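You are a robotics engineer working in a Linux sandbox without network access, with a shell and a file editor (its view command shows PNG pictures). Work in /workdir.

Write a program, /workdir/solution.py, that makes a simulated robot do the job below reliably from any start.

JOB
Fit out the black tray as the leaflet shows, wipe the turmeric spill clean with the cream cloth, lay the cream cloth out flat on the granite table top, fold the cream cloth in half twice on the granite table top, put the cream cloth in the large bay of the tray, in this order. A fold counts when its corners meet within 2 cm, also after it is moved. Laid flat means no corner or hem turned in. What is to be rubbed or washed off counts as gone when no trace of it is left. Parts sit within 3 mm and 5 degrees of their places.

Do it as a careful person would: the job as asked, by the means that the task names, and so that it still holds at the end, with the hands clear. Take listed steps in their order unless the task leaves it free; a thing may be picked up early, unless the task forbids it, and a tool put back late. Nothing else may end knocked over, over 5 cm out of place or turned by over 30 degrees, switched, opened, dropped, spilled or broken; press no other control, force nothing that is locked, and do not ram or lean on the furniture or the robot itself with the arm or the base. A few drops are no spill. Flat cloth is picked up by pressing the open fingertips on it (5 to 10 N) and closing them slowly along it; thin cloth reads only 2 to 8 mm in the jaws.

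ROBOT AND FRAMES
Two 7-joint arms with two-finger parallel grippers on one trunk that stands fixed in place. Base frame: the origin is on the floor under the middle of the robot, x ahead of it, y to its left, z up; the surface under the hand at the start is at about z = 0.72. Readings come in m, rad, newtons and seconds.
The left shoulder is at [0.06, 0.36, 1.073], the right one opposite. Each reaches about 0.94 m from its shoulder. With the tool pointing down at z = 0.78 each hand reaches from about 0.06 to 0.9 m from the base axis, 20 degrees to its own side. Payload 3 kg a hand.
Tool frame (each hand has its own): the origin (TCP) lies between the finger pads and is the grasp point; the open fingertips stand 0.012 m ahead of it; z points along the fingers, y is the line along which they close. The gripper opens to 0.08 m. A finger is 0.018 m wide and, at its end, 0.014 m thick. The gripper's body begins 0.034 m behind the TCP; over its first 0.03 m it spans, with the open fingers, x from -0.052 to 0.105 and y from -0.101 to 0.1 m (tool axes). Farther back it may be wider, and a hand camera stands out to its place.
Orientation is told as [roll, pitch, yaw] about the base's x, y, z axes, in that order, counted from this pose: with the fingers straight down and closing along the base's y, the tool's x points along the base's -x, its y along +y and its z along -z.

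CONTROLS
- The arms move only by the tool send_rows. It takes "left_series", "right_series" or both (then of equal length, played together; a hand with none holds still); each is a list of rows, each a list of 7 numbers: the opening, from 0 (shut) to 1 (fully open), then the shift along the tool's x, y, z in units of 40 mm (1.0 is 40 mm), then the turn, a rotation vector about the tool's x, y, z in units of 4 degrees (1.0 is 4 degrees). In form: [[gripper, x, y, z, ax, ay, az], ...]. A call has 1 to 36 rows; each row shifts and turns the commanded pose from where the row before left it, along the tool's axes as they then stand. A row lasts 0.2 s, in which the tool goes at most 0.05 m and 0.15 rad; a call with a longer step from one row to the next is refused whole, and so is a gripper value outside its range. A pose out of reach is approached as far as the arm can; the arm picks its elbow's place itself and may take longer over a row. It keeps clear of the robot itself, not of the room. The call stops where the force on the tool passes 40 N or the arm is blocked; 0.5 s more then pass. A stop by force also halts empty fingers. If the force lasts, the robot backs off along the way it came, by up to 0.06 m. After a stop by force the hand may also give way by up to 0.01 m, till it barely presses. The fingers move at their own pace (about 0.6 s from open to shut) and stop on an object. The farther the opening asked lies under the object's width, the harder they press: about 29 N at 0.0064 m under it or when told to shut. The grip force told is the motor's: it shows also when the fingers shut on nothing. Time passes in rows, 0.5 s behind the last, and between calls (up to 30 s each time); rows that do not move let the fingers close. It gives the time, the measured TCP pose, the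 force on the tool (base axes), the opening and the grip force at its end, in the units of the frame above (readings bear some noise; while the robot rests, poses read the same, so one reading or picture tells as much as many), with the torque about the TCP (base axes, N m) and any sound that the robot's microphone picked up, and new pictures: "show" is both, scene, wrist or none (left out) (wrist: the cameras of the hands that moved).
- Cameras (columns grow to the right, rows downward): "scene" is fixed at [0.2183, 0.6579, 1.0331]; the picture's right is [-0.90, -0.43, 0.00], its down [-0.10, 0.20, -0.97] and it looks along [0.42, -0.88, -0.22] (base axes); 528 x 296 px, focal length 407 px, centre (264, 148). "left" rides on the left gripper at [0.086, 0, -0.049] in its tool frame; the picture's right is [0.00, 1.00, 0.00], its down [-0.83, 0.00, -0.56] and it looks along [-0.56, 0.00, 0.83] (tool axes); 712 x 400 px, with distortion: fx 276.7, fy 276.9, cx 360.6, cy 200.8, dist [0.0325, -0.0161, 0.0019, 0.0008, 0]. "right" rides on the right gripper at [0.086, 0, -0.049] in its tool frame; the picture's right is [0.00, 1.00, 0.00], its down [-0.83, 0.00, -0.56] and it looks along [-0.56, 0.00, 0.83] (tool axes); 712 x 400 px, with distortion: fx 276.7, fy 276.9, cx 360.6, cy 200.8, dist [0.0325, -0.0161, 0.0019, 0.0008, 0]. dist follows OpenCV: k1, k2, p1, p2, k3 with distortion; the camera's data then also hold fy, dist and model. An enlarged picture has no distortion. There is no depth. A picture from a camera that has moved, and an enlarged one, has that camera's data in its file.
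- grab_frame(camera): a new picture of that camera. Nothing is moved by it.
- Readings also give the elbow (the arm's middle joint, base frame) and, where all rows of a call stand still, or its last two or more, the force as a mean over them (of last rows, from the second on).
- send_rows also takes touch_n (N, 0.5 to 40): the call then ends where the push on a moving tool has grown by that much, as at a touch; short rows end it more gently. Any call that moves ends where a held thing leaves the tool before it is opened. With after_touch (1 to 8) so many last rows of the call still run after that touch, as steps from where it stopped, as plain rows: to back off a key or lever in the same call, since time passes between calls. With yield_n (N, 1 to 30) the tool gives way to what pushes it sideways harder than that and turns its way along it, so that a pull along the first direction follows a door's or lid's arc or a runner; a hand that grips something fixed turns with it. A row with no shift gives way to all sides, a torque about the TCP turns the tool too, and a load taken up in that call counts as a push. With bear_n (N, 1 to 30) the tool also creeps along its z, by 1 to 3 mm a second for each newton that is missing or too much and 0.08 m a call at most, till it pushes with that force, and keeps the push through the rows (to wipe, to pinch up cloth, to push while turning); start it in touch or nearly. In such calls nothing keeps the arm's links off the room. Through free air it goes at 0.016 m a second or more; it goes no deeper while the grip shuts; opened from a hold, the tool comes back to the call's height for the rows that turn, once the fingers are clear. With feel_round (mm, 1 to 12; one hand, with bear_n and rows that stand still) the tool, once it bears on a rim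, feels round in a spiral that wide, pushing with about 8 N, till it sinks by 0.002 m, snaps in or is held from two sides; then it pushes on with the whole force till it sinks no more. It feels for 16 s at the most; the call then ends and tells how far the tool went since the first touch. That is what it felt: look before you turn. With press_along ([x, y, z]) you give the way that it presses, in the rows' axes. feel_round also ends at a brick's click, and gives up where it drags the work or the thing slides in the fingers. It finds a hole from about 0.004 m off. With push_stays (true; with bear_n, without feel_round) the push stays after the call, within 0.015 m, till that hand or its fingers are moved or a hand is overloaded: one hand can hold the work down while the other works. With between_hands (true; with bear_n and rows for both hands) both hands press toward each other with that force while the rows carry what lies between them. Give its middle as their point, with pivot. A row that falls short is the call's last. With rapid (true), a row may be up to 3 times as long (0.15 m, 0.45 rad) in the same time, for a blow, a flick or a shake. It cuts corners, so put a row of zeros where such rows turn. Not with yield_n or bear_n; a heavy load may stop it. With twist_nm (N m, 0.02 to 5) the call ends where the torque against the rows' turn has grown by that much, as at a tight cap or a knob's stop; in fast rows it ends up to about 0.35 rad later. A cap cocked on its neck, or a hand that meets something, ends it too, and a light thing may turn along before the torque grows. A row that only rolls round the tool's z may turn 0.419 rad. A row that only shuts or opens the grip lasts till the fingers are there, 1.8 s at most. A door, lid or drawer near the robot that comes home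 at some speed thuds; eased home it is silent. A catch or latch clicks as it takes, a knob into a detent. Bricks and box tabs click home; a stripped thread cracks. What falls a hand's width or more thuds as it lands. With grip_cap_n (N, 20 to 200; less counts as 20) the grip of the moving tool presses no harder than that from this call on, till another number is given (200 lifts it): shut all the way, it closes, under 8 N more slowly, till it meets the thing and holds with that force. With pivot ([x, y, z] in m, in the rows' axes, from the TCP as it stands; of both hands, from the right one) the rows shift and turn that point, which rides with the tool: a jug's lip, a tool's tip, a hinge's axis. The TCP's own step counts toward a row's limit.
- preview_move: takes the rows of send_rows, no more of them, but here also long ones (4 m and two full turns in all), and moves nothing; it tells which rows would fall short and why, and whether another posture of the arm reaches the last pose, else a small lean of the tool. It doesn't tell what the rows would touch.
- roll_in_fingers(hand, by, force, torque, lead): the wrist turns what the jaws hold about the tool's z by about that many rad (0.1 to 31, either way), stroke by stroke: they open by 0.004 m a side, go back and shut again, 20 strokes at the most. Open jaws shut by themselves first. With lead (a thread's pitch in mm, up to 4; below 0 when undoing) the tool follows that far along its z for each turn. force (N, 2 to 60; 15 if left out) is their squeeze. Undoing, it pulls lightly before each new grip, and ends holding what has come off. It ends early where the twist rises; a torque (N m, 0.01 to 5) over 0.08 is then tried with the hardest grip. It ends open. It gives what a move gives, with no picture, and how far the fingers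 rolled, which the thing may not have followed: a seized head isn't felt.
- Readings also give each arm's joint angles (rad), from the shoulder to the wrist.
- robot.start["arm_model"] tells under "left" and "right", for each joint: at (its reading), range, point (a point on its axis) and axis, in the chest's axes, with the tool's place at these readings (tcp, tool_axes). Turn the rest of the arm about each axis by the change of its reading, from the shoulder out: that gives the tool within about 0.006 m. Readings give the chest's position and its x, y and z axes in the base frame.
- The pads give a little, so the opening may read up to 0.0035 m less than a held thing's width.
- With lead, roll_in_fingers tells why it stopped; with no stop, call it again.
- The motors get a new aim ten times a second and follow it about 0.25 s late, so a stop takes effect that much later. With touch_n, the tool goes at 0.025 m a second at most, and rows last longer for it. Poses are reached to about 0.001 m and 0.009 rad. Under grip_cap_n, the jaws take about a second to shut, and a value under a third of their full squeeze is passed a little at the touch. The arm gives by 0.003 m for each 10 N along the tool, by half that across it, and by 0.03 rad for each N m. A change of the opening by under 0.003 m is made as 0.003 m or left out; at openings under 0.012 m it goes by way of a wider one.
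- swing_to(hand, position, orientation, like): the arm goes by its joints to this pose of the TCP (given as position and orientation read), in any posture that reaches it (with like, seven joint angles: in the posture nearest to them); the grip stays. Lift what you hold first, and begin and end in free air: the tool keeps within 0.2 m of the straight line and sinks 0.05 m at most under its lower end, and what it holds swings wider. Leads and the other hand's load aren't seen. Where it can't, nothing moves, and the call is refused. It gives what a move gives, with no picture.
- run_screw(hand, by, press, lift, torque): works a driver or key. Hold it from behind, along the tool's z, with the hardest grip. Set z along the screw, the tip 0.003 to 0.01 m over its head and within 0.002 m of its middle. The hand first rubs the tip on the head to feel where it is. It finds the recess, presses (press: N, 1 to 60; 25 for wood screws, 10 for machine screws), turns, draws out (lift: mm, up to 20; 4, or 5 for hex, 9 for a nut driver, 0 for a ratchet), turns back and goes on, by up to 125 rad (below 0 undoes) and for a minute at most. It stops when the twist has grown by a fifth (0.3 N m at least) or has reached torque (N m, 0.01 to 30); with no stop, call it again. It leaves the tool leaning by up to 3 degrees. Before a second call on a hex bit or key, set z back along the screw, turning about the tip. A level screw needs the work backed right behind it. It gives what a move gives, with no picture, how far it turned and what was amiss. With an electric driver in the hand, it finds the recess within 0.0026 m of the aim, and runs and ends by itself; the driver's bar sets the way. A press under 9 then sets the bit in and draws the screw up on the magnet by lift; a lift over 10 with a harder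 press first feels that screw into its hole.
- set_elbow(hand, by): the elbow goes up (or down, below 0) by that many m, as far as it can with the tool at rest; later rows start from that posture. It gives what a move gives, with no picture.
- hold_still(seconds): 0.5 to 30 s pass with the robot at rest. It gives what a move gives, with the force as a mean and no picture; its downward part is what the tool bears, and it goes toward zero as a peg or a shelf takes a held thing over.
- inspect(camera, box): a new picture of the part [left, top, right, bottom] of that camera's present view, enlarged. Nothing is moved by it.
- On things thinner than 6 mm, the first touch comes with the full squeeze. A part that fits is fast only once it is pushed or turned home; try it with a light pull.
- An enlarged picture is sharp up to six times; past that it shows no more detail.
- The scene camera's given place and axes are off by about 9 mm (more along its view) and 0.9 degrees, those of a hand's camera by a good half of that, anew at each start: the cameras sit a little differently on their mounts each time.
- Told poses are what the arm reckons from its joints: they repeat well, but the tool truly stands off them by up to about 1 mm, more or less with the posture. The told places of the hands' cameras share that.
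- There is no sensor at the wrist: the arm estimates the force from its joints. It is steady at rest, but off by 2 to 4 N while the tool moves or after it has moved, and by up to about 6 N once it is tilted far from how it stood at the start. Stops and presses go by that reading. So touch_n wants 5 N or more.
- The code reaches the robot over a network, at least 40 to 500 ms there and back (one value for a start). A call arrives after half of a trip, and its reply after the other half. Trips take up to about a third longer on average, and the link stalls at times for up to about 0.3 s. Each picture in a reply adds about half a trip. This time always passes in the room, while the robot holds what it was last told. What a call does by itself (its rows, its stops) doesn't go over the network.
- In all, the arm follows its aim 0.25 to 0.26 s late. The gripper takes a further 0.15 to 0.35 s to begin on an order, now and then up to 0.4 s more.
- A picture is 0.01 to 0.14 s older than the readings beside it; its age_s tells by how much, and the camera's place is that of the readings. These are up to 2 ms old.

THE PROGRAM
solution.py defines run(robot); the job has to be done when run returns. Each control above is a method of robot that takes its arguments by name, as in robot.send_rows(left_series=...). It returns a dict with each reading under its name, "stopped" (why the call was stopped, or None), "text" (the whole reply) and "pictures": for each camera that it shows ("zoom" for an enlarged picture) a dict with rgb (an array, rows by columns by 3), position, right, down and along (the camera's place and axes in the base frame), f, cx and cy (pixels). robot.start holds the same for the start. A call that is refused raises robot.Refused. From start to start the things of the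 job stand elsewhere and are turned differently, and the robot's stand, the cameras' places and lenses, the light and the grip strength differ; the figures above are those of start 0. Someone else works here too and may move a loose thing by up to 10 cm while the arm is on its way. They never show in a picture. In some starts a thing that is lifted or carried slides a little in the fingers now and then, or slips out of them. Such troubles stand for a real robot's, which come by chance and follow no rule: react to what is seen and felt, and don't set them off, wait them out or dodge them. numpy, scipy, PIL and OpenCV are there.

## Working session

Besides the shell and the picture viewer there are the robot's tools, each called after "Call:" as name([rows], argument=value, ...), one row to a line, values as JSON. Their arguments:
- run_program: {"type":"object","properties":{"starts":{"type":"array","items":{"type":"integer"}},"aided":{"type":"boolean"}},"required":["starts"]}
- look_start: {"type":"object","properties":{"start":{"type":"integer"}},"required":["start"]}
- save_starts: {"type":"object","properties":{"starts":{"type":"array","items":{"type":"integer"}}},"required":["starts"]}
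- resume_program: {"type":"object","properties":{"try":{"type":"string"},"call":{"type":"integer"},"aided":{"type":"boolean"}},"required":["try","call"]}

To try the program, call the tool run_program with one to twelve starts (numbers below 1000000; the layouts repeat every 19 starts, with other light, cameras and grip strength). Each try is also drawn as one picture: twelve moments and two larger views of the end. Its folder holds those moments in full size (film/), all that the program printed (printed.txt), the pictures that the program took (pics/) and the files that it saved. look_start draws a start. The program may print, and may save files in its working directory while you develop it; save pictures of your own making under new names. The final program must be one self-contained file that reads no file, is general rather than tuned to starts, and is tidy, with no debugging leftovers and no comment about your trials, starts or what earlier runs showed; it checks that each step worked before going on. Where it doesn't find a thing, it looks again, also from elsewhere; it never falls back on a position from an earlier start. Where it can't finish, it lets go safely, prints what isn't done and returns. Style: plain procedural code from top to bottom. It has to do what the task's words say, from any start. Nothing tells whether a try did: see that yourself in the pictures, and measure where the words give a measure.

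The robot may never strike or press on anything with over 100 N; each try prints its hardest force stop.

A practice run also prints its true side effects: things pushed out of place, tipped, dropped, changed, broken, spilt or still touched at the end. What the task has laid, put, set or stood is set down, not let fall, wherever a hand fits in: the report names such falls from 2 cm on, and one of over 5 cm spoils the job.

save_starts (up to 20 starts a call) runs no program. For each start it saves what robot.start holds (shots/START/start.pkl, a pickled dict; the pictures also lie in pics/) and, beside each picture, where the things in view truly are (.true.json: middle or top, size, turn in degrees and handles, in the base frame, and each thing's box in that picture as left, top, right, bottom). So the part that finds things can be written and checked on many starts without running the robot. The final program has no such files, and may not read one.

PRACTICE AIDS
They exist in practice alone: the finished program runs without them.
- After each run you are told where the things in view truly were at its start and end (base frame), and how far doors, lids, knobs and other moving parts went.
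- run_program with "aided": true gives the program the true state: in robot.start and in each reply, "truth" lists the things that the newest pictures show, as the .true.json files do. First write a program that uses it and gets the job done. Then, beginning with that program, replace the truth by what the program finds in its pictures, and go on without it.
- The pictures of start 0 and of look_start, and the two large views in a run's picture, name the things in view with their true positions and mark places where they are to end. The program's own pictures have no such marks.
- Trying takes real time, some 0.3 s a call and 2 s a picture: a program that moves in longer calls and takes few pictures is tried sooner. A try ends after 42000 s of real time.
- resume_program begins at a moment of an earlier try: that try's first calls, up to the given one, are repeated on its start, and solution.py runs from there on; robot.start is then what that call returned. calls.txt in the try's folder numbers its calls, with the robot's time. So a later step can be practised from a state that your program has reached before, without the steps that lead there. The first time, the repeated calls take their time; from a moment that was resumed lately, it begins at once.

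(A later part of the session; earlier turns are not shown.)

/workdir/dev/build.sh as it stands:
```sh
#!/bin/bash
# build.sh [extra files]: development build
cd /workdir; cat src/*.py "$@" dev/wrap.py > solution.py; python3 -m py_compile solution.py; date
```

```bash
cd /workdir; cat dev/xl.py; cat dev/x9.py; cat dev/exp.py; cat dev/wrap.py
```

```text
def pinch(G,w=0.05,rows=6,F=8,**kw):
    for h in G: state['grip'][h]=w; rise(h,0.79)
    follow({h:[(at(p,0.79),A)] for h,(p,A) in G.items()})
    follow({h:[(at(p,0.738),A)] for h,(p,A) in G.items()},speed=0.08)
    play({h:[pose(h)]*6 for h in G},bear_n=F)
    set_jaws(list(G),0.0,rows=rows,bear_n=F,**kw)
def tilted(A,d,a):
    "top of the tool leans toward d"
    return Rotation.from_rotvec(a*at(left_of(d),0)).as_matrix()@A
def two(pl,pr,w=0.045,F=8,rows=6):
    "pinch with both hands, closing across the line between them"
    y=heading(pl-pr)-np.pi/2
    pinch({'left':(pl,tool(y-np.pi/2)),'right':(pr,tool(y+np.pi/2))},w,rows,F)
    log('WIDTH',opening('left'),opening('right'))
    return min(opening('left'),opening('right'))>0.001
def bar(P,speed=0.2,settle=0):
    "waypoints (x,y,z,yaw,span,lean toward the cloth's far side)"
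    return follow({h:[(at(np.array([x,y])+SIDE[h]*s/2*direction(a+np.pi/2),z),tilted(tool(a-SIDE[h]*np.pi/2),direction(a),l)) for x,y,z,a,s,l in P] for h in HANDS},speed,settle)
def barnow():
    l,r=pose('left')[0],pose('right')[0]; m=(l+r)/2
    return m[0],m[1],m[2],heading(l-r)-np.pi/2,np.linalg.norm(l-r)
def stretch(Y=0.2,lean=-0.3,extra=0.0):
    x,y,z,a,s=barnow(); s+=extra
    bar([(x+0.05*np.cos(a),y+0.05*np.sin(a),0.86,a,s,0),(0.64,Y,1.02,0,s,0)],settle=2); cloth_truth('hang')
    bar([(0.61,Y,0.96,0,s,0),(0.42,Y,0.77,0,s,lean),(0.37,Y,0.745,0,s,lean)])
    set_jaws(HANDS,0.05,rows=2); bar([(0.36,Y,0.83,0,s,0)],0.12)
    follow({'left':[(np.array([0.52,Y+0.03,1.0]),tool(-0.0,0.3))],'right':[(np.array([0.4,-0.25,0.95]),tool(1.2))]},settle=1)
    return cloth_truth('free','left')[:,:2]
def corners2(l,r,a=0.028,b=0.016):
    e=unit(l-r); n=-left_of(e)
    return l-b*e+a*n,r+b*e+a*n
def down(h,p,A,z,w=0.0):
    state['grip'][h]=w; rise(h,0.79); move(h,at(p,0.79),A); move(h,at(p,z),speed=0.08,settle=1)
def sweep(h,p,d,L,z=0.737):
    down(h,p,tool(easy_yaw(h,p,heading(d))),z,0.004); move(h,at(p+L*d,z),speed=0.12); rise(h,0.8)
def topshot(Y,tag):
    follow({'left':[(np.array([0.52,Y+0.03,1.0]),tool(-0.0,0.3))],'right':[(np.array([0.4,-0.2,0.9]),tool(1.2))]},settle=1)
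    return cloth_truth(tag,'left')[:,:2]
def fold1(l,r,L,w=0.045,a=0.028,lean=0.3,H=0.1,zend=0.75,extra=0.0):
    if not two(*corners2(l,r,a),w=w): return False
    x,y,z,t,s=barnow(); d=direction(t); D=L-2*(a+w/2)+extra
    cloth_truth('pinched')
    P=[(x+d[0]*D*u,y+d[1]*D*u,zz,t,s,lean*u) for u,zz in ((0.15,z+0.6*H),(0.35,z+0.92*H),(0.55,z+H),(0.78,z+0.7*H),(1,zend))]
    bar(P,0.12); cloth_truth('laid','left')
    set_jaws(HANDS,0.05,rows=2); bar([(P[-1][0]+0.02*d[0],P[-1][1]+0.02*d[1],0.82,t,s,lean)],0.1)
    return True
def fold2(h,p,q,d,L,w=0.05,a=0.032,lean=0.3,H=0.08,zend=0.752,extra=0.0):
    m=(p+q)/2+a*d; A=tool(easy_yaw(h,m,heading(d)+np.pi/2))
    pinch({h:(m,A)},w,7,9); log('WIDTH',opening(h)); D=L-2*(a+w/2)+extra; z=0.735
    if opening(h)<0.001: rise(h,0.8); return
    P=[(at(m+d*D*u,zz),tilted(A,d,lean*u)) for u,zz in ((0.15,z+0.6*H),(0.35,z+0.92*H),(0.55,z+H),(0.78,z+0.7*H),(1,zend))]
    follow({h:P},0.12); cloth_truth('laid',h)
    set_jaws([h],0.05,rows=2); move(h,at(m+d*(D+0.02),0.82),speed=0.1)
def stretch(Y=0.15,lean=0.3,zend=0.75):
    x,y,z,a,s=barnow(); s+=0.003
    bar([(x+0.05*np.cos(a),y+0.05*np.sin(a),0.88,a,s,0),(0.46,Y,1.08,0,s,0),(0.33,Y,1.08,0,s,0)],settle=4); cloth_truth('hang')
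    bar([(0.37,Y,1.045,0,s,0),(0.45,Y,0.99,0,s,0),(0.66,Y,0.78,0,s,lean),(0.70,Y,zend,0,s,lean)])
    set_jaws(HANDS,0.04,rows=1); bar([(0.73,Y,0.82,0,s,lean)],0.12)
    return topshot(Y,'free')
def slide(h,p,q,turn,w=0.06,F=8):
    y0=easy_yaw(h,p,0 if h=='left' else 0)
    y0=heading(p-shoulder(h)[:2])-SIDE[h]*np.pi/4-turn/2
    down(h,p,tool(y0),0.738,w); play({h:[pose(h)]*5},bear_n=F)
    move(h,at(q,pose(h)[0][2]),tool(y0+turn),speed=0.12,bear_n=F); rise(h,0.8)
def fold1(l,r,far,w=0.04,a=0.012,lean=0.3,H=0.08,zend=0.75):
    if not two(*corners2(l,r,a),w=w): return False
    c=cloth_truth('pinched')[:,:2]
    x,y,z,t,s=barnow(); f=c[far]; t2=heading(f[0]-f[1])-np.pi/2; d=direction(t2); g=f.mean(0)-(a+w/2-0.004)*d
    P=[(x+(g[0]-x)*u,y+(g[1]-y)*u,zz,t+(t2-t)*u,s,lean*u) for u,zz in ((0.15,z+0.55*H),(0.35,z+0.92*H),(0.55,z+H),(0.78,z+0.7*H),(1,zend))]
    bar(P,0.12)
    set_jaws(HANDS,0.04,rows=1); bar([(P[-1][0]+0.02*d[0],P[-1][1]+0.02*d[1],0.82,t2,s,lean)],0.1)
    return True
def midfold(h,m,d,w=0.06,lean=0.3,zend=0.755,drag=0.02):
    A=tool(easy_yaw(h,m,heading(d)+np.pi/2))
    pinch({h:(m,A)},w,10,9); log('WIDTH',opening(h))
    if opening(h)<0.001: rise(h,0.8); return
    l=0.175-w/2; z=0.732+l
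    follow({h:[(at(m,z+0.02),A)]},0.12,settle=2); cloth_truth('hung')
    B=tilted(A,d,lean)
    follow({h:[(at(m+0.06*d,z-0.02),A),(at(m+(l+0.02)*d,zend+0.01),B),(at(m+(l+0.02+drag)*d,zend),B)]},0.12); cloth_truth('laid')
    set_jaws([h],0.05,rows=1); move(h,at(m+d*(l+0.04+drag),0.83),speed=0.1)
def endfold(h,m,far,w=0.05,a=0.012,roll=0.035,lean=0.3,H=0.1,zend=0.755):
    d=unit(far-m); m=m+a*d; A=tool(easy_yaw(h,m,heading(d)+np.pi/2))
    pinch({h:(m,tilted(A,d,-roll))},w,7,9); log('WIDTH',opening(h)); z=0.735
    if opening(h)<0.001: rise(h,0.8); return
    D=np.linalg.norm(far-m)-(a+w/2)-0.012
    follow({h:[(at(m+d*D*u,zz),tilted(A,d,lean*u)) for u,zz in ((0.15,z+0.55*H),(0.35,z+0.92*H),(0.55,z+H),(0.78,z+0.7*H),(1,zend))]},0.12); cloth_truth('laid')
    set_jaws([h],0.05,rows=1); move(h,at(m+d*(D+0.02),0.83),speed=0.1)
def stretch(Y=0.13,lean=0.15,zend=0.745):
    x,y,z,a,s=barnow(); s+=0.003
    if not bar([(x+0.05*np.cos(a),y+0.05*np.sin(a),0.88,a,s,0),(0.46,Y,1.08,0,s,0),(0.33,Y,1.08,0,s,0)],settle=4): raise RuntimeError('lost')
    cloth_truth('hang')
    bar([(0.37,Y,1.04,0,s,0),(0.45,Y,0.99,0,s,0),(0.645,Y,0.78,0,s,lean),(0.68,Y,zend,0,s,lean)])
    set_jaws(HANDS,0.04,rows=1); bar([(0.735,Y,zend,0,s,0),(0.735,Y,0.81,0,s,0)],0.12)
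    return topshot(Y,'free')
def mid1(c,w=0.045,comb=0.01,lean=0.15):
    l,r=(c[0]+c[1])/2,(c[2]+c[3])/2; e=unit(l-r)
    if not two(l-0.018*e,r+0.018*e,w=w): return False
    cloth_truth('pinched','left')
    x,y,z,t,s=barnow(); z=0.732+0.14-w/2
    bar([(x,y,z-0.03,t,s,0),(0.42,y,z+0.02,0,s,0)],0.12,settle=2); cloth_truth('hung1')
    bar([(0.45,y,z-comb,0,s,0),(0.51,y,z-2*comb,0,s,0),(0.64,y,0.755,0,s,lean),(0.66,y,0.745,0,s,lean)],0.15); cloth_truth('laid1','left')
    set_jaws(HANDS,0.04,rows=1); bar([(0.67,y,0.82,0,s,0)],0.12)
    return True
def mid2(h,m,w=0.06,comb=0.012,lean=0.15):
    d=np.array([0,-1.]); A=tool(0)
    pinch({h:(m,A)},w,10,9); log('WIDTH',opening(h))
    if opening(h)<0.001: rise(h,0.8); return False
    cloth_truth('pinched',h)
    z=0.732+0.175-w/2; m2=np.array([0.53,0.2])
    follow({h:[(at(m,z+0.02),A),(at(m2,z+0.02),A)]},0.12,settle=2); cloth_truth('hung2')
    B=tilted(A,d,lean); m=m2
    follow({h:[(at(m+0.03*d,z-comb),A),(at(m+0.1*d,z-2*comb),A),(at(m+0.25*d,0.765),B),(at(m+0.27*d,0.75),B)]},0.15); cloth_truth('laid2',h)
    set_jaws([h],0.06,rows=1); move(h,at(m+0.28*d,0.83),speed=0.1)
    move(h,(0.55,0.0,0.92),tool(0,0.3),settle=1)
    return True
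def stow(c,F,w=0.06,a=0.012):
    h='right'; A=tool(0); m=np.array([0.53,c.mean(0)[1]-0.16+a])
    if F: pinch({h:(m,A)},w,8,F)
    else: down(h,m,A,0.739,w); set_jaws([h],0.0,rows=4)
    log('WIDTH',opening(h)); cloth_truth('pinched',h)
    B=tool(np.pi/2)
    follow({h:[(at(m+[0,0.07],0.86),A),(at(m+[0,0.07],0.91),A)]},0.12)
    follow({h:[(np.array([0.44,-0.485,0.91]),B)]},0.2,settle=3); cloth_truth('hung3')
    follow({h:[(np.array([x,-0.485,z]),B) for x,z in ((0.47,0.865),(0.53,0.84),(0.62,0.79),(0.665,0.765),(0.665,0.757))]},0.12); cloth_truth('laid3',h)
    set_jaws([h],0.05,rows=1); rise(h,0.84,0.1); move(h,(0.62,-0.485,0.92),tool(0,0.3),settle=1); cloth_truth('stowed',h)
def run(robot):
    v=variant(robot); h='left'
    c=cloth_truth()[:,:2]
    m=(c[1]+c[3])/2; n=left_of(c[3]-m); d=unit(m+n-c[0])
    sweep(h,np.array([0.525,0.19]),d,0.16)
    c=topshot(0.2,'opened')
    if not two(*corners2(c[0],c[1],0.025),w=0.04): return
    c=stretch()
    slide(h,c.mean(0),np.array([0.54,0.17]),np.pi/2+0.1,0.07); c=topshot(0.15,'turned')
    if robot.T['cream cloth']['lies_open']<0.9: return
    if not mid1(c,[0.045,0.06][v%2]): return
    c=topshot(0.15,'fold1'); follow({'left':[(np.array([0.45,0.45,0.95]),tool(0))]})
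    e=unit(c[1]-c[2]); n=left_of(e)
    if not mid2('right',c.mean(0)+0.065*n,[0.06,0.06,0.078,0.078][v%4]): return
    c=cloth_truth('fold2','right')[:,:2]
    stow(c,[5,0,8][v%3])
# exp.py EXP.py...: development build for cloth-only experiments; variant = index of the start in 38,57,...
import sys,pickle,subprocess
K=[pickle.load(open(f'shots/{19*k}/start.pkl','rb'))['left_position'] for k in range(2,14)]
open('/tmp/res.py','w').write('''

def variant(robot):
    begin(robot)
    for h in HANDS: state['mount'][h]=np.zeros(6); state['grey'][h]=np.ones(3)*85
    return int(np.linalg.norm(np.array(%r)-robot.start['left_position'],axis=1).argmin())
def cloth_truth(tag='',cam='scene'):
    r=state['robot'].grab_frame(camera=cam); t=state['robot'].T['cream cloth']
    log('TRUTH',tag,t['own_corners'],t['lies_open'],t['top_z'],{k:v for k,v in t.items() if k not in ('centre','own_corners','lies_open','top_z','name','corners')} or '', '' if any('cloth' in x['name'] for x in r['truth']) else 'STALE')
    return np.array(t['own_corners'])
'''%[list(map(float,k)) for k in K]+''.join(open(f).read() for f in sys.argv[1:]))
subprocess.run(['dev/build.sh','/tmp/res.py'])


# ---- development wrapper ----
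import pickle as _pk, time as _tm, traceback as _tb
_LOGF=[]
def log(*a):
    if not _LOGF: _LOGF.append(open('log.txt','w'))
    with np.printoptions(precision=4,suppress=True,linewidth=200):
        print(*a,file=_LOGF[0],flush=True)
class _Spy:
    def __init__(s,robot):
        s._r=robot; s.start=robot.start; s.Refused=robot.Refused; s._f=open('calls.pkl','wb'); s.n=0; s.T={}; s.t0=_tm.time()
        s._keep('start',{},robot.start)
    def _keep(s,name,kw,r):
        d={k:v for k,v in r.items() if k!='pictures'}
        d['pictures']={c:{k:v for k,v in p.items() if k!='rgb'} for c,p in (r.get('pictures') or {}).items()}
        _pk.dump((name,kw,d),s._f); s._f.flush()
        for x in r.get('truth') or []: s.T[x['name']]=x
        if 'time' in r and name!='start':
            hs=[h for h in ('left','right') if h+'_series' in kw or kw.get('hand')==h]
            log('  #%d'%s.n,r['time'],name[:5],{k:v for k,v in kw.items() if 'series' not in k and k not in('position','orientation','like')} or '',*['%s %s %s F%s w%s'%(h[0].upper(),r[h+'_position'],r[h+'_orientation'],r[h+'_contact_force'],r[h+'_grip_width']) for h in hs],r['stopped'] or '',*[l for l in r['text'].split('\n') if not l.startswith(('time','left_','right_','chest','stopped')) and 'joints allow' not in l])
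        elif name!='start': log('  #%d'%s.n,name,kw.get('camera',''))
    def __getattr__(s,name):
        f=getattr(s._r,name)
        def g(**kw):
            r=f(**kw); s.n+=1; s._keep(name,kw,r); return r
        return g
_run=run
def run(robot):
    spy=_Spy(robot)
    try: _run(spy)
    except Exception:
        log(_tb.format_exc()); raise
    finally: log('wall',_tm.time()-spy.t0)

def dump_state():
    _pk.dump({k:v for k,v in state.items() if k not in ('robot','reading')},open('state_%d.pkl'%state['robot'].n,'wb'))
```

```bash
cd /workdir; cat src/20_find.py
```

```text
# ---------------------------------------------------------------- finding rigid things

# Sizes, how deep the fingertips take each part, and its seat in the tray's frame,
# whose origin lies on the table under the tray's middle and whose x points to the small bay.
PARTS = {
    "rack": {"size": (0.110, 0.052, 0.028), "depth": 0.009, "seat": (0.115, 0.037, 0.004)},
    "tub": {"size": (0.052, 0.052, 0.044), "depth": 0.015, "seat": (0.115, -0.063, 0.004)},
    "scourer": {"size": (0.095, 0.050, 0.020), "depth": 0.014, "seat": (0.115, 0.037, 0.032)},
}
TRAY_SIZE = np.array([0.32, 0.21, 0.026])
LARGE_BAY = np.array([-0.0425, 0.0, 0.004])
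PINS = np.array([[0.115, 0.077, 0.015], [0.115, -0.003, 0.015]])
RING, RING_RADIUS = np.array([0.115, -0.063, 0.014]), 0.0308
LEAFLET_HALF, LEAFLET_SLOPE, LEAFLET_DEPTH, LEAFLET_HEIGHT = 0.21, 0.5, 0.195, 0.265

# Hue range in degrees, least saturation, least brightness.
COLOURS = {"rack": (40, 56, 0.45, 0.25), "tub": (66, 100, 0.38, 0.6),
           "scourer": (104, 150, 0.28, 0.12), "red": (335, 368, 0.45, 0.25)}


def hsv_of(rgb):
    return np.moveaxis(cv2.cvtColor(blur(rgb, 0.8), cv2.COLOR_RGB2HSV), 2, 0)


def coloured(rgb, name):
    hue, saturation, value = hsv_of(rgb)
    low, high, least_saturation, least_value = COLOURS[name]
    return ((hue - low) % 360 < high - low) & (saturation > least_saturation) & (value > least_value)


def frame_on_table(xy, yaw):
    return at(xy, TABLE), spin(yaw)


def placed(frame, points):
    return frame[0] + np.asarray(points) @ frame[1].T


def within(frame, points):
    return (np.asarray(points) - frame[0]) @ frame[1]


def circle(radius, z=0.0, count=48):
    angles = np.arange(count) * 2 * np.pi / count
    return np.c_[radius * np.cos(angles), radius * np.sin(angles), np.full(count, z)]


def standing_box(size, margin=0.0):
    half = np.array(size[:2]) / 2 + margin
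    return box_corners((-half[0], -half[1], 0), (half[0], half[1], size[2] + margin))


def find_leaflet(views):
    """The frame at the middle of the leaflet's front edge, with x pointing into it."""
    grid = make_grid((0.87, 0.0), (0.15, 0.6), 0.002)
    edge = np.zeros(grid["shape"], bool)
    for view in views:
        rgb, seen = top_view(view, grid)
        _, saturation, value = hsv_of(rgb)
        white = morph(seen & (value > 1.4) & (saturation < 0.125), cv2.MORPH_CLOSE, 1)
        for patch in blobs(white, 600):
            edge |= patch & (np.cumsum(patch, 0) == 1) & np.roll(seen, 2, 0)
    edge = to_world(grid, np.argwhere(edge.T)[:, ::-1])
    lines = [np.polyfit((a[1], b[1]), (a[0], b[0]), 1)
             for a in edge[::10] for b in edge[::10] if b[1] - a[1] > 0.1]
    edge = max((edge[abs(np.polyval(line, edge[:, 1]) - edge[:, 0]) < 0.004] for line in lines),
               key=len, default=edge[:0])
    edge = max((edge[abs(edge[:, 1] - y) < LEAFLET_HALF + 0.01] for y in edge[:, 1]),
               key=len, default=edge)
    if len(edge) < 100 or np.ptp(edge[:, 1]) < 1.7 * LEAFLET_HALF:
        return None
    slope, offset = np.polyfit(edge[:, 1], edge[:, 0], 1)
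    middle = (edge[0, 1] + edge[-1, 1]) / 2
    return frame_on_table((slope * middle + offset - 0.003, middle), -np.arctan(slope))


def leaflet_shade(view, margin=0.0):
    corners = [(x, side * (LEAFLET_HALF + margin), z) for side in (1, -1) for x, z in
               ((-margin, 0), (LEAFLET_DEPTH + margin, 0),
                (LEAFLET_SLOPE * LEAFLET_HEIGHT - margin, LEAFLET_HEIGHT + margin))]
    corners = placed(state["leaflet"], corners)
    edges = np.concatenate([np.linspace(a, b, 12) for a in corners for b in corners])
    ahead = edges[(edges - view["position"]) @ view["axes"][:, 2] > 0.03]
    return silhouette(view, ahead) if len(ahead) else np.zeros(view["rgb"].shape[:2], bool)


def leaflet_gap(points):
    """How far each point lies outside the leaflet and its stand."""
    x, y, z = np.moveaxis(within(state["leaflet"], points), -1, 0)
    front = (LEAFLET_SLOPE * z - x) / np.hypot(1, LEAFLET_SLOPE)
    return np.max([front, abs(y) - LEAFLET_HALF - 0.005, z - LEAFLET_HEIGHT], axis=0)


def box_gap(frame, size, points):
    """How far each point lies outside a box that stands on a frame."""
    half = np.array(size) / 2
    return (abs(within(frame, points) - half * UP) - half).max(-1)


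def brightness(view, points):
    rgb, seen = sample(view, np.asarray(points)[None])
    return np.where(seen[0], rgb[0].mean(1), np.nan)


def find_tray(view):
    """The tray's frame, roughly, from its dark outline and the light ring in its small bay."""
    grid = make_grid((0.62, -0.15), (0.38, 0.65), 0.002)
    rgb, seen = top_view(view, grid, TABLE + 0.018)
    _, saturation, value = hsv_of(rgb)
    dark = ndimage.binary_fill_holes(morph(seen & (value < 0.62) & (saturation < 0.3),
                                           cv2.MORPH_CLOSE, 2))
    for patch in blobs(morph(dark, cv2.MORPH_OPEN, 12), 10000):
        centre, sides, angle = cv2.minAreaRect(np.argwhere(patch).astype(np.float32))
        if np.abs(np.sort(sides)[::-1] * grid["step"] - TRAY_SIZE[:2]).max() > 0.045:
            continue
        yaw = np.radians(angle + (90 if sides[0] < sides[1] else 0))
        frames = [frame_on_table(to_world(grid, centre), yaw + turn) for turn in (0, np.pi)]
        disc = np.vstack([circle(radius) for radius in np.arange(0.01, 0.034, 0.002)])
        ridges = {**view, "rgb": cv2.morphologyEx(view["rgb"], cv2.MORPH_TOPHAT, np.ones((7, 7)))}
        return max(frames, key=lambda f: np.nansum(brightness(ridges, placed(f, RING + disc)) ** 2))
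    return None


def refine_tray(view, tray):
    """The tray's frame from a close view of its pins and ring."""
    grid = make_grid(placed(tray, PINS[1]), 0.15, 0.0005)
    rgb, seen = top_view(view, grid, TABLE + PINS[0, 2])
    grey = np.log(np.clip(rgb.mean(2), 0.25, 1.0))
    radii = np.hypot(*(np.indices((151, 151)) - 75)) * grid["step"]

    def contrast(light, dark):
        kernel = light / light.sum() - dark / dark.sum()
        return np.where(seen, cv2.filter2D(grey, -1, kernel.astype(np.float32)), -1)

    def peak(score, near, radius):
        close = np.linalg.norm(grid_points(grid) - near[:2], axis=2) < radius
        best = score[close].max()
        top = blobs(close & (score > 0.9 * best)) if best > 0.15 else []
        return to_world(grid, np.argwhere(top[0]).mean(0)) if top else None

    ring_score = contrast(abs(radii - RING_RADIUS + 0.001) < 0.001,
                          abs(radii - RING_RADIUS - 0.001) < 0.001)
    pin_score = contrast(radii < 0.0035, abs(radii - 0.0055) < 0.0015)
    ring = peak(ring_score, placed(tray, RING), 0.025)
    if ring is None:
        return None
    shift = at(ring - placed(tray, RING)[:2], 0)
    pins = [peak(pin_score, placed(tray, pin) + shift, 0.012) for pin in PINS]
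    if any(pin is None for pin in pins):
        return None
    found = np.array(pins + [cast(view, project(view, at(ring, TABLE + PINS[0, 2])),
                                  TABLE + RING[2])[0, :2]])
    model = np.vstack([PINS, RING])
    yaw = heading(found[0] - found[2]) - np.pi / 2
    origins = found - (model @ spin(yaw).T)[:, :2]
    log("tray", origins, np.degrees(yaw))
    if np.abs(origins - origins.mean(0)).max() > 0.002:
        return None
    return frame_on_table(origins.mean(0), yaw)


def tray_in_place(view, tray):
    """Whether the tray's rim, seen from above it, still runs where its frame says."""
    steps = []
    for along, out in ((0, 1), (1, 0)):
        for side in (1, -1):
            rim = np.tile(TRAY_SIZE * [side / 2, side / 2, 1], (40, 1))
            rim[:, along] = np.linspace(-1, 1, 40) * (TRAY_SIZE[along] / 2 - 0.025)
            across = 0.0035 * side * np.eye(3)[out]
            step = (brightness(view, placed(tray, rim + across))
                    - brightness(view, placed(tray, rim - across)))
            steps.append(step[np.isfinite(step)])
    log("rim", [(len(s), np.round(np.median(s), 2)) for s in steps if len(s)])
    return all(np.median(step) > 0.12 for step in steps if len(step) >= 10)


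def part_model(name, view, frame):
    """Points whose outline is that of the part's coloured patch."""
    if name == "rack":
        return standing_box(PARTS[name]["size"])
    if name == "scourer":
        round_off = 0.004
        core = standing_box(np.array(PARTS[name]["size"]) - 2 * round_off) + round_off * UP
        ball = [unit(step - 1) for step in np.indices((3, 3, 3)).reshape(3, -1).T]
        return (core[:, None] + round_off * np.array(ball)).reshape(-1, 3)
    # The soap lies a little under the tub's rim, which hides its near side.
    radius, rim, soap = 0.023, PARTS[name]["size"][2], 0.040
    eye = within(frame, view["position"])
    visible = []
    for level, other in ((rim, soap), (soap, rim)):
        points = circle(radius, level, 72)
        crossing = eye + (points - eye) * (other - eye[2]) / (level - eye[2])
        visible.append(points[np.linalg.norm(crossing[:, :2], axis=1) <= radius])
    return np.vstack(visible)


def fit_outline(view, patch, name, frame, freedom):
    """Shift and turn a frame, by about `freedom` at most, till the part covers the patch."""
    ways = circle(1.0, count=72)[:, :2]
    pixels = np.argwhere(patch & ~morph(patch, cv2.MORPH_ERODE, 1) | patch & border(patch))[:, ::-1]
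    spans = pixels @ ways.T
    outermost = pixels[spans.argmax(0)]
    hidden = morph(~view["clear"] | border(patch), cv2.MORPH_DILATE, 3)
    cut = hidden[outermost[:, 1], outermost[:, 0]]
    top = PARTS[name]["size"][2] * UP
    model = part_model(name, view, frame)
    spread = np.r_[freedom, 0.5]

    def moved(change):
        axes = frame[1] @ Rotation.from_rotvec(change[3:6]).as_matrix()
        return placed(frame, top + change[:3]) - axes @ top, axes

    def misfit(change):
        gap = (project(view, placed(moved(change), model)) @ ways.T).max(0) + change[6] - spans.max(0)
        return np.r_[np.where(cut, np.minimum(gap, 0), gap), change / spread]

    fit = least_squares(misfit, np.zeros(7), x_scale=spread, loss="soft_l1",
                        bounds=(-4 * spread, 4 * spread))
    result = moved(fit.x)
    metres_per_pixel = np.linalg.norm(result[0] - view["position"]) / view["matrix"][0, 0]
    return result, float(np.sqrt(np.mean(fit.fun[:72] ** 2)) * metres_per_pixel), cut.mean()


def border(image):
    return np.pad(np.zeros(np.array(image.shape[:2]) - 2, bool), 1, constant_values=True)


def part_patches(view, name):
    mask = morph(coloured(view["rgb"], name) & view["clear"], cv2.MORPH_CLOSE, 2)
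    return blobs(morph(mask, cv2.MORPH_OPEN, 1), 120)


def find_part(view, name, level=TABLE):
    """The frame under a part that stands upright on about the given level."""
    size = PARTS[name]["size"]
    best, least = None, 0.004
    for patch in part_patches(view, name)[:4]:
        pixels = np.argwhere(patch)[:, ::-1]
        points = cast(view, pixels, level + size[2])[:, :2]
        centre, sides, angle = cv2.minAreaRect(points.astype(np.float32))
        if leaflet_shade(view)[patch].all() and within(state["leaflet"], at(centre, 0))[0] > -0.02:
            continue
        frame = at(centre, level), spin(np.radians(angle + (90 if sides[0] < sides[1] else 0)))
        frame, error, cut = fit_outline(view, patch, name, frame,
                                        (0.03, 0.03, 1e-5, 1e-4, 1e-4, 1e-4 if name == "tub" else 0.3))
        log("  part", name, frame[0], round(np.degrees(heading(frame[1][:, 0])), 1), round(error * 1000, 2), round(cut, 2))
        if error < least and cut < 0.35:
            best, least = frame, error
    return best
```

```bash
cd /workdir; cat src/30_parts.py
```

```text
# ---------------------------------------------------------------- looking round

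def rest_pose(hand):
    return np.array([0.36, 0.38 * SIDE[hand], TABLE + 0.3]), tool()


def park(*hands):
    away = [hand for hand in hands if np.linalg.norm(pose(hand)[0] - rest_pose(hand)[0]) > 0.02]
    for hand in away:
        rise(hand, TRAVEL)
    if away:
        follow({hand: [rest_pose(hand)] for hand in away})


def look_from(hand, position, axes):
    """Bring a hand's camera somewhere, keeping high on the way, and take a picture."""
    rise(hand, min(position[2], TRAVEL))
    move(hand, position, axes, settle=1)
    return look(hand)


def survey():
    """Views over the whole table, taken one by one for as long as more are asked for."""
    for hand, x, y, lean in (("right", 0.46, -0.2, -0.15), ("left", 0.46, 0.2, -0.15),
                             ("right", 0.5, -0.05, 0.4), ("right", 0.6, -0.35, 0.2),
                             ("left", 0.55, 0.3, 0.4)):
        park(OTHER[hand])
        yield look_from(hand, (x, y, TABLE + 0.32), tool(0, lean))


def calibrate():
    """Learn how each hand camera sits from views of the granite, and find the leaflet."""
    stations = (((0.60, 0.20, 0.28), 0.0, 0.45), ((0.58, 0.36, 0.18), 1.5, 0.0),
                ((0.42, 0.19, 0.18), 2.7, 0.0), ((0.36, 0.36, 0.18), 0.5, 0.0),
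                ((0.46, 0.20, 0.32), 0.0, -0.15))
    pictures = {hand: [] for hand in HANDS}
    for (x, y, height), inward, lean in stations:
        follow({hand: [(np.array([x, y * SIDE[hand], TABLE + height]),
                        tool(-inward * SIDE[hand], lean))] for hand in HANDS},
               settle=2, show="wrist")
        for hand in HANDS:
            pictures[hand].insert(0, state["reading"]["pictures"][hand])
    views = []
    for hand in HANDS:
        state["mount"][hand], state["grey"][hand] = fit_mount(pictures[hand], (0.5, 0.22 * SIDE[hand]))
        log("mount", state["mount"][hand], state["grey"][hand])
        views.append(hand_view(hand, pictures[hand][0]))
    more = survey()
    while (leaflet := find_leaflet(views)) is None:
        views.append(next(more, None))
        if views[-1] is None:
            raise RuntimeError("the leaflet was not found")
    state["leaflet"] = leaflet
    log("leaflet", leaflet[0])
    for view in views:
        note_things(view)


def note_things(view):
    """Remember where a view shows the parts that are still loose, and an unknown tray."""
    for name in PARTS:
        if name not in state["seated"]:
            state["parts"][name] = find_part(view, name) or state["parts"].get(name)
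    if state["tray"] is None:
        state["tray"] = find_tray(view)


def locate_tray():
    """Measure the tray from close above its small bay; search for it if it is not there."""
    views = survey()
    park("left")
    while True:
        tray = state["tray"]
        if tray is not None:
            over = placed(tray, (0.135, 0.005, 0.12))
            view = look_from("right", over, tool(easy_yaw("right", over, heading(tray[1][:, 0]))))
            state["tray"] = refine_tray(view, tray)
            if state["tray"] is not None:
                return
        view = next(views, None)
        if view is None:
            raise RuntimeError("the tray was not found")
        note_things(view)


def locate_part(name):
    """Where a part was last seen; it is searched for if that is not known."""
    views = survey()
    while state["parts"].get(name) is None:
        view = next(views, None)
        if view is None:
            raise RuntimeError(f"the {name} was not found standing upright")
        note_things(view)
    return state["parts"][name]


# ---------------------------------------------------------------- fitting out the tray

def hand_outline(width):
    """Points on the outside of a hand with its jaws so far apart, in tool axes."""
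    fingers = [(x, side * (width / 2 + y), z) for x in (-0.009, 0, 0.009) for side in (1, -1)
               for y, z in ((0, TIP), (0.014, TIP), (0.016, -0.01), (0.027, -0.028))]
    body = [(x, y, -0.035) for x in (-0.03, 0.03) for y in np.linspace(-0.101, 0.101, 9)]
    camera = [(0.105, y, -0.035) for y in (-0.025, 0.025)]
    return np.array(fingers + body + camera)


def plan_grasp(name, frame):
    """The plainest grasp that is in reach and clear of the part's neighbours."""
    size, depth = PARTS[name]["size"], PARTS[name]["depth"]
    top = placed(frame, size[2] * UP)
    yaws = heading(frame[1][:, 0]) + np.arange(0, 2 * np.pi, np.pi / (12 if name == "tub" else 1))
    options = []
    for lean, roll in ((0, 0), (0.25, 0), (-0.25, 0), (0.5, 0), (-0.5, 0),
                       (0, 0.15), (0, -0.15), (0, 0.3), (0, -0.3)):
        for hand in HANDS:
            for yaw in yaws:
                axes = tool(yaw, lean) @ Rotation.from_euler("x", roll).as_matrix()
                direct = hand == "right" and lean == roll == 0
                sunk = depth if direct else min(0.014 + 0.02 * abs(roll), size[2] - 0.045 * abs(roll))
                position = top + (TIP - sunk) * UP
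                if not all(reachable(hand, position + lift * UP, axes) for lift in (0, 0.07)):
                    continue
                for width in (size[1] + 0.018, size[1] + 0.008):
                    points = placed((position, axes), hand_outline(width))
                    gap = min([leaflet_gap(points).min()]
                              + [box_gap(other, PARTS[n]["size"], points).min()
                                 for n, other in state["parts"].items() if n != name and other])
                    cost = (2 * (not direct) + 2 * abs(lean) + 8 * abs(roll) - 10 * width
                            + 0.2 * abs(wrist_twist(hand, position, yaw))
                            + 2000 * max(0, 0.004 - gap))
                    options.append({"cost": cost, "hand": hand, "position": position, "axes": axes,
                                    "width": width, "direct": direct, "roll": roll, "gap": gap})
    best = min(options, key=lambda option: option["cost"], default=None)
    if best is None or best["gap"] < -0.008:
        raise RuntimeError(f"the {name} lies where no hand can take it")
    return best


def pick_part(name):
    """Take hold of a part. Gives the grasp, or None where the part was not as expected."""
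    frame = locate_part(name)
    for _ in range(4):
        grasp = plan_grasp(name, frame)
        hand = grasp["hand"]
        log("grasp", name, {k: v for k, v in grasp.items() if k != "axes"}, tool_yaw(grasp["axes"]))
        park(OTHER[hand])
        state["grip"][hand] = JAW
        over = grasp["position"] + 0.06 * UP
        if np.linalg.norm(pose(hand)[0] - over) > 0.05:
            rise(hand, TRAVEL)
            move(hand, at(over, TRAVEL), grasp["axes"])
        view = look_from(hand, over, grasp["axes"])
        state["parts"][name] = None
        note_things(view)
        before, frame = frame, state["parts"][name]
        if frame is None:
            return None
        turn = 0 if name == "tub" else wrap(heading(frame[1][:, 0]) - heading(before[1][:, 0]), np.pi)
        if np.linalg.norm(frame[0] - before[0]) < 0.012 and abs(turn) < 0.15:
            break
    else:
        return None
    position, axes = grasp["position"] + frame[0] - before[0], spin(turn) @ grasp["axes"]
    state["grip"][hand] = grasp["width"]
    move(hand, position + 0.028 * UP, axes, settle=1)
    move(hand, position, axes, speed=0.03, touch_n=10)
    landed = pose(hand)[0][2] < position[2] + 0.004
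    if landed:
        set_jaws([hand], 0.0, rows=1, grip_cap_n=25)
        state["reading"] = state["robot"].hold_still(seconds=0.5)
    state["parts"][name] = None
    if not (landed and holds_part(hand, name)):
        let_go(hand)
        return None
    position, axes = pose(hand)
    upright = axes.T @ spin(tool_yaw(axes))
    upright = Rotation.from_euler("x", grasp["roll"]).as_matrix() @ upright
    top = within((position, axes), placed(frame, PARTS[name]["size"][2] * UP)) * [1, 0, 1]
    return {**grasp, "held": (top - upright[:, 2] * PARTS[name]["size"][2], upright)}


def holds_part(hand, name):
    return -0.014 < opening(hand) - PARTS[name]["size"][1] < 0.005


def let_go(hand, width=JAW):
    set_jaws([hand], width, rows=1)
    move(hand, pose(hand)[0] + 0.03 * UP, speed=0.08)


def measure_hold(hand, name, held, view):
    """How a part sits in the fingers now, as a frame in tool axes; None if it is not there."""
    hand_frame = pose(hand)
    frame = placed(hand_frame, held[0]), hand_frame[1] @ held[1]
    near = silhouette(view, placed(frame, standing_box(PARTS[name]["size"])))
    patches = [patch for patch in part_patches(view, name) if near[patch].mean() > 0.5]
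    if not patches or not holds_part(hand, name):
        return None
    freedom = (0.006, 0.001, 0.004, 0.005, 0.08, 1e-4 if name == "tub" else 0.01)
    for _ in range(2):
        frame, error, cut = fit_outline(view, np.any(patches, axis=0), name, frame, freedom)
    now = within(hand_frame, frame[0]), hand_frame[1].T @ frame[1]
    log("hold", name, held[0], now[0], Rotation.from_matrix(held[1].T @ now[1]).as_rotvec(), error, cut)
    return now if error < 0.0015 else held


def hand_pose_for(frame, held):
    """The pose of the hand that brings a held part to a frame."""
    axes = frame[1] @ held[1].T
    return frame[0] - axes @ held[0], axes


def carry(hand, name, held, goal):
    """Carry a part low over the table and round the leaflet, to just above a frame."""
    position, axes = pose(hand)
    start = placed((position, axes), held[0])
    lane = min(start[0], goal[0][0], state["leaflet"][0][0] - 0.11)
    route = np.array([start, (lane, start[1], 0), (lane, goal[0][1], 0), goal[0]])
    height = TABLE + 0.044
    tub = state["parts"].get("tub")
    if name != "tub":
        way = np.concatenate([np.linspace(a, b, 20) for a, b in zip(route, route[1:])])
        if tub is None or np.linalg.norm((way - tub[0])[:, :2], axis=1).min() < 0.095:
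            height = TABLE + 0.06
    turns = [axes @ held[1]] * 2 + [goal[1]] * 2
    poses = [hand_pose_for((at(point, height), turn), held) for point, turn in zip(route, turns)]
    move(hand, *poses[0], speed=0.08)
    return holds_part(hand, name) and follow({hand: poses[1:]}, speed=0.15, settle=1)


def lower_part(hand, held, goal, clearance):
    """Lower a held part onto a frame till it touches; gives the height at which it stands."""
    position, axes = hand_pose_for(goal, held)
    for _ in range(2):
        move(hand, position + clearance * UP, axes, speed=0.08, settle=2)
    move(hand, position - 0.002 * UP, axes, speed=0.01, touch_n=7)
    return pose(hand)[0][2] - position[2]


def free_spot(hand):
    """A frame on bare granite where both hands reach well."""
    grid = make_grid((0.5, 0.0), (0.22, 0.25), 0.004)
    points = np.dstack([grid_points(grid), np.full(grid["shape"], TABLE)])
    free = state["bare"].copy()
    for name, frame in state["parts"].items():
        if frame is not None:
            free &= box_gap(frame, PARTS[name]["size"], points) > 0.005
    room = ndimage.distance_transform_edt(np.pad(free, 1))[1:-1, 1:-1] * grid["step"]
    cost = np.linalg.norm(points[..., :2] - (0.55, 0.0), axis=2) + 10 * np.maximum(0, 0.085 - room)
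    return frame_on_table(points.reshape(-1, 3)[cost.argmin()], 0.0)


def map_bare_granite():
    grid = make_grid((0.5, 0.0), (0.22, 0.25), 0.004)
    park("left")
    rgb, seen = top_view(look_from("right", (0.36, 0.0, TABLE + 0.32), tool(0, 0.1)), grid)
    _, saturation, value = hsv_of(rgb)
    state["bare"] = seen & ~morph((saturation > 0.1) | (value < 0.6), cv2.MORPH_OPEN, 1)


def seat_of(name):
    return placed(state["tray"], PARTS[name]["seat"]), state["tray"][1] @ spin(np.pi / 2)


def press_home(name):
    """Push a part down with the fingertips on its top."""
    seat = seat_of(name)
    top = placed(seat, PARTS[name]["size"][2] * UP)
    set_jaws(["right"], 0.034, rows=1)
    move("right", top + (TIP + 0.013) * UP, speed=0.08)
    move("right", top + (TIP - 0.003) * UP, speed=0.015, touch_n=6)
    log("press", pose("right")[0][2] - TIP - top[2])
    if pose("right")[0][2] - TIP - top[2] < 0.007:
        play({"right": [pose("right")] * 8}, bear_n=28)
    log("press", pose("right")[0][2] - TIP - top[2])
    move("right", top + 0.04 * UP, speed=0.08)


def part_is_seated(name):
    """Look at a part from above its seat and measure how it sits."""
    seat = seat_of(name)
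    over = placed(seat, (PARTS[name]["size"][2] + 0.07) * UP)
    state["grip"]["right"] = JAW
    view = look_from("right", over, tool(easy_yaw("right", over, heading(seat[1][:, 0]))))
    frame = find_part(view, name, seat[0][2])
    if frame is None:
        return False
    turn = 0 if name == "tub" else wrap(heading(frame[1][:, 0]) - heading(seat[1][:, 0]), np.pi)
    log("seated", name, frame[0] - seat[0], np.degrees(turn), tray_in_place(view, state["tray"]))
    return np.linalg.norm(frame[0] - seat[0]) < 0.0022 and abs(turn) < np.radians(3)


def seat_part(name, held):
    """Bring the part in the right hand to its seat and let go of it there."""
    seat = seat_of(name)
    if abs(wrist_twist("right", seat[0], heading(seat[1][:, 0]))) > np.pi / 2:
        seat = seat[0], seat[1] @ spin(np.pi)
    if carry("right", name, held, seat):
        view = look("right")
        log(tray_in_place(view, state["tray"]))
        held = measure_hold("right", name, held, view)
    else:
        held = None
    if held is None:
        let_go("right")
        return False
    standing = lower_part("right", held, seat, 0.006 if name == "scourer" else 0.016)
    log("standing", standing)
    if standing > 0.007:
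        play({"right": [pose("right")] * 4}, bear_n=10, feel_round=4)
    let_go("right", PARTS[name]["size"][1] + 0.01)
    if name != "scourer":
        press_home(name)
    return part_is_seated(name)


def relay_part(name, grasp):
    """Set a part down where the right hand can take it squarely."""
    hand, spot = grasp["hand"], free_spot(grasp["hand"])
    if carry(hand, name, grasp["held"], spot):
        lower_part(hand, grasp["held"], spot, 0.012)
        state["parts"][name] = spot
    let_go(hand)


def fit_out_tray():
    locate_tray()
    for name in PARTS:
        for _ in range(8):
            if not plan_grasp(name, locate_part(name))["direct"]:
                map_bare_granite()
            grasp = pick_part(name)
            if grasp is None:
                continue
            if not grasp["direct"]:
                relay_part(name, grasp)
            elif seat_part(name, grasp["held"]):
                state["seated"].add(name)
                state["parts"][name] = seat_of(name)
                break
        else:
            raise RuntimeError(f"the {name} would not sit in its place")
```

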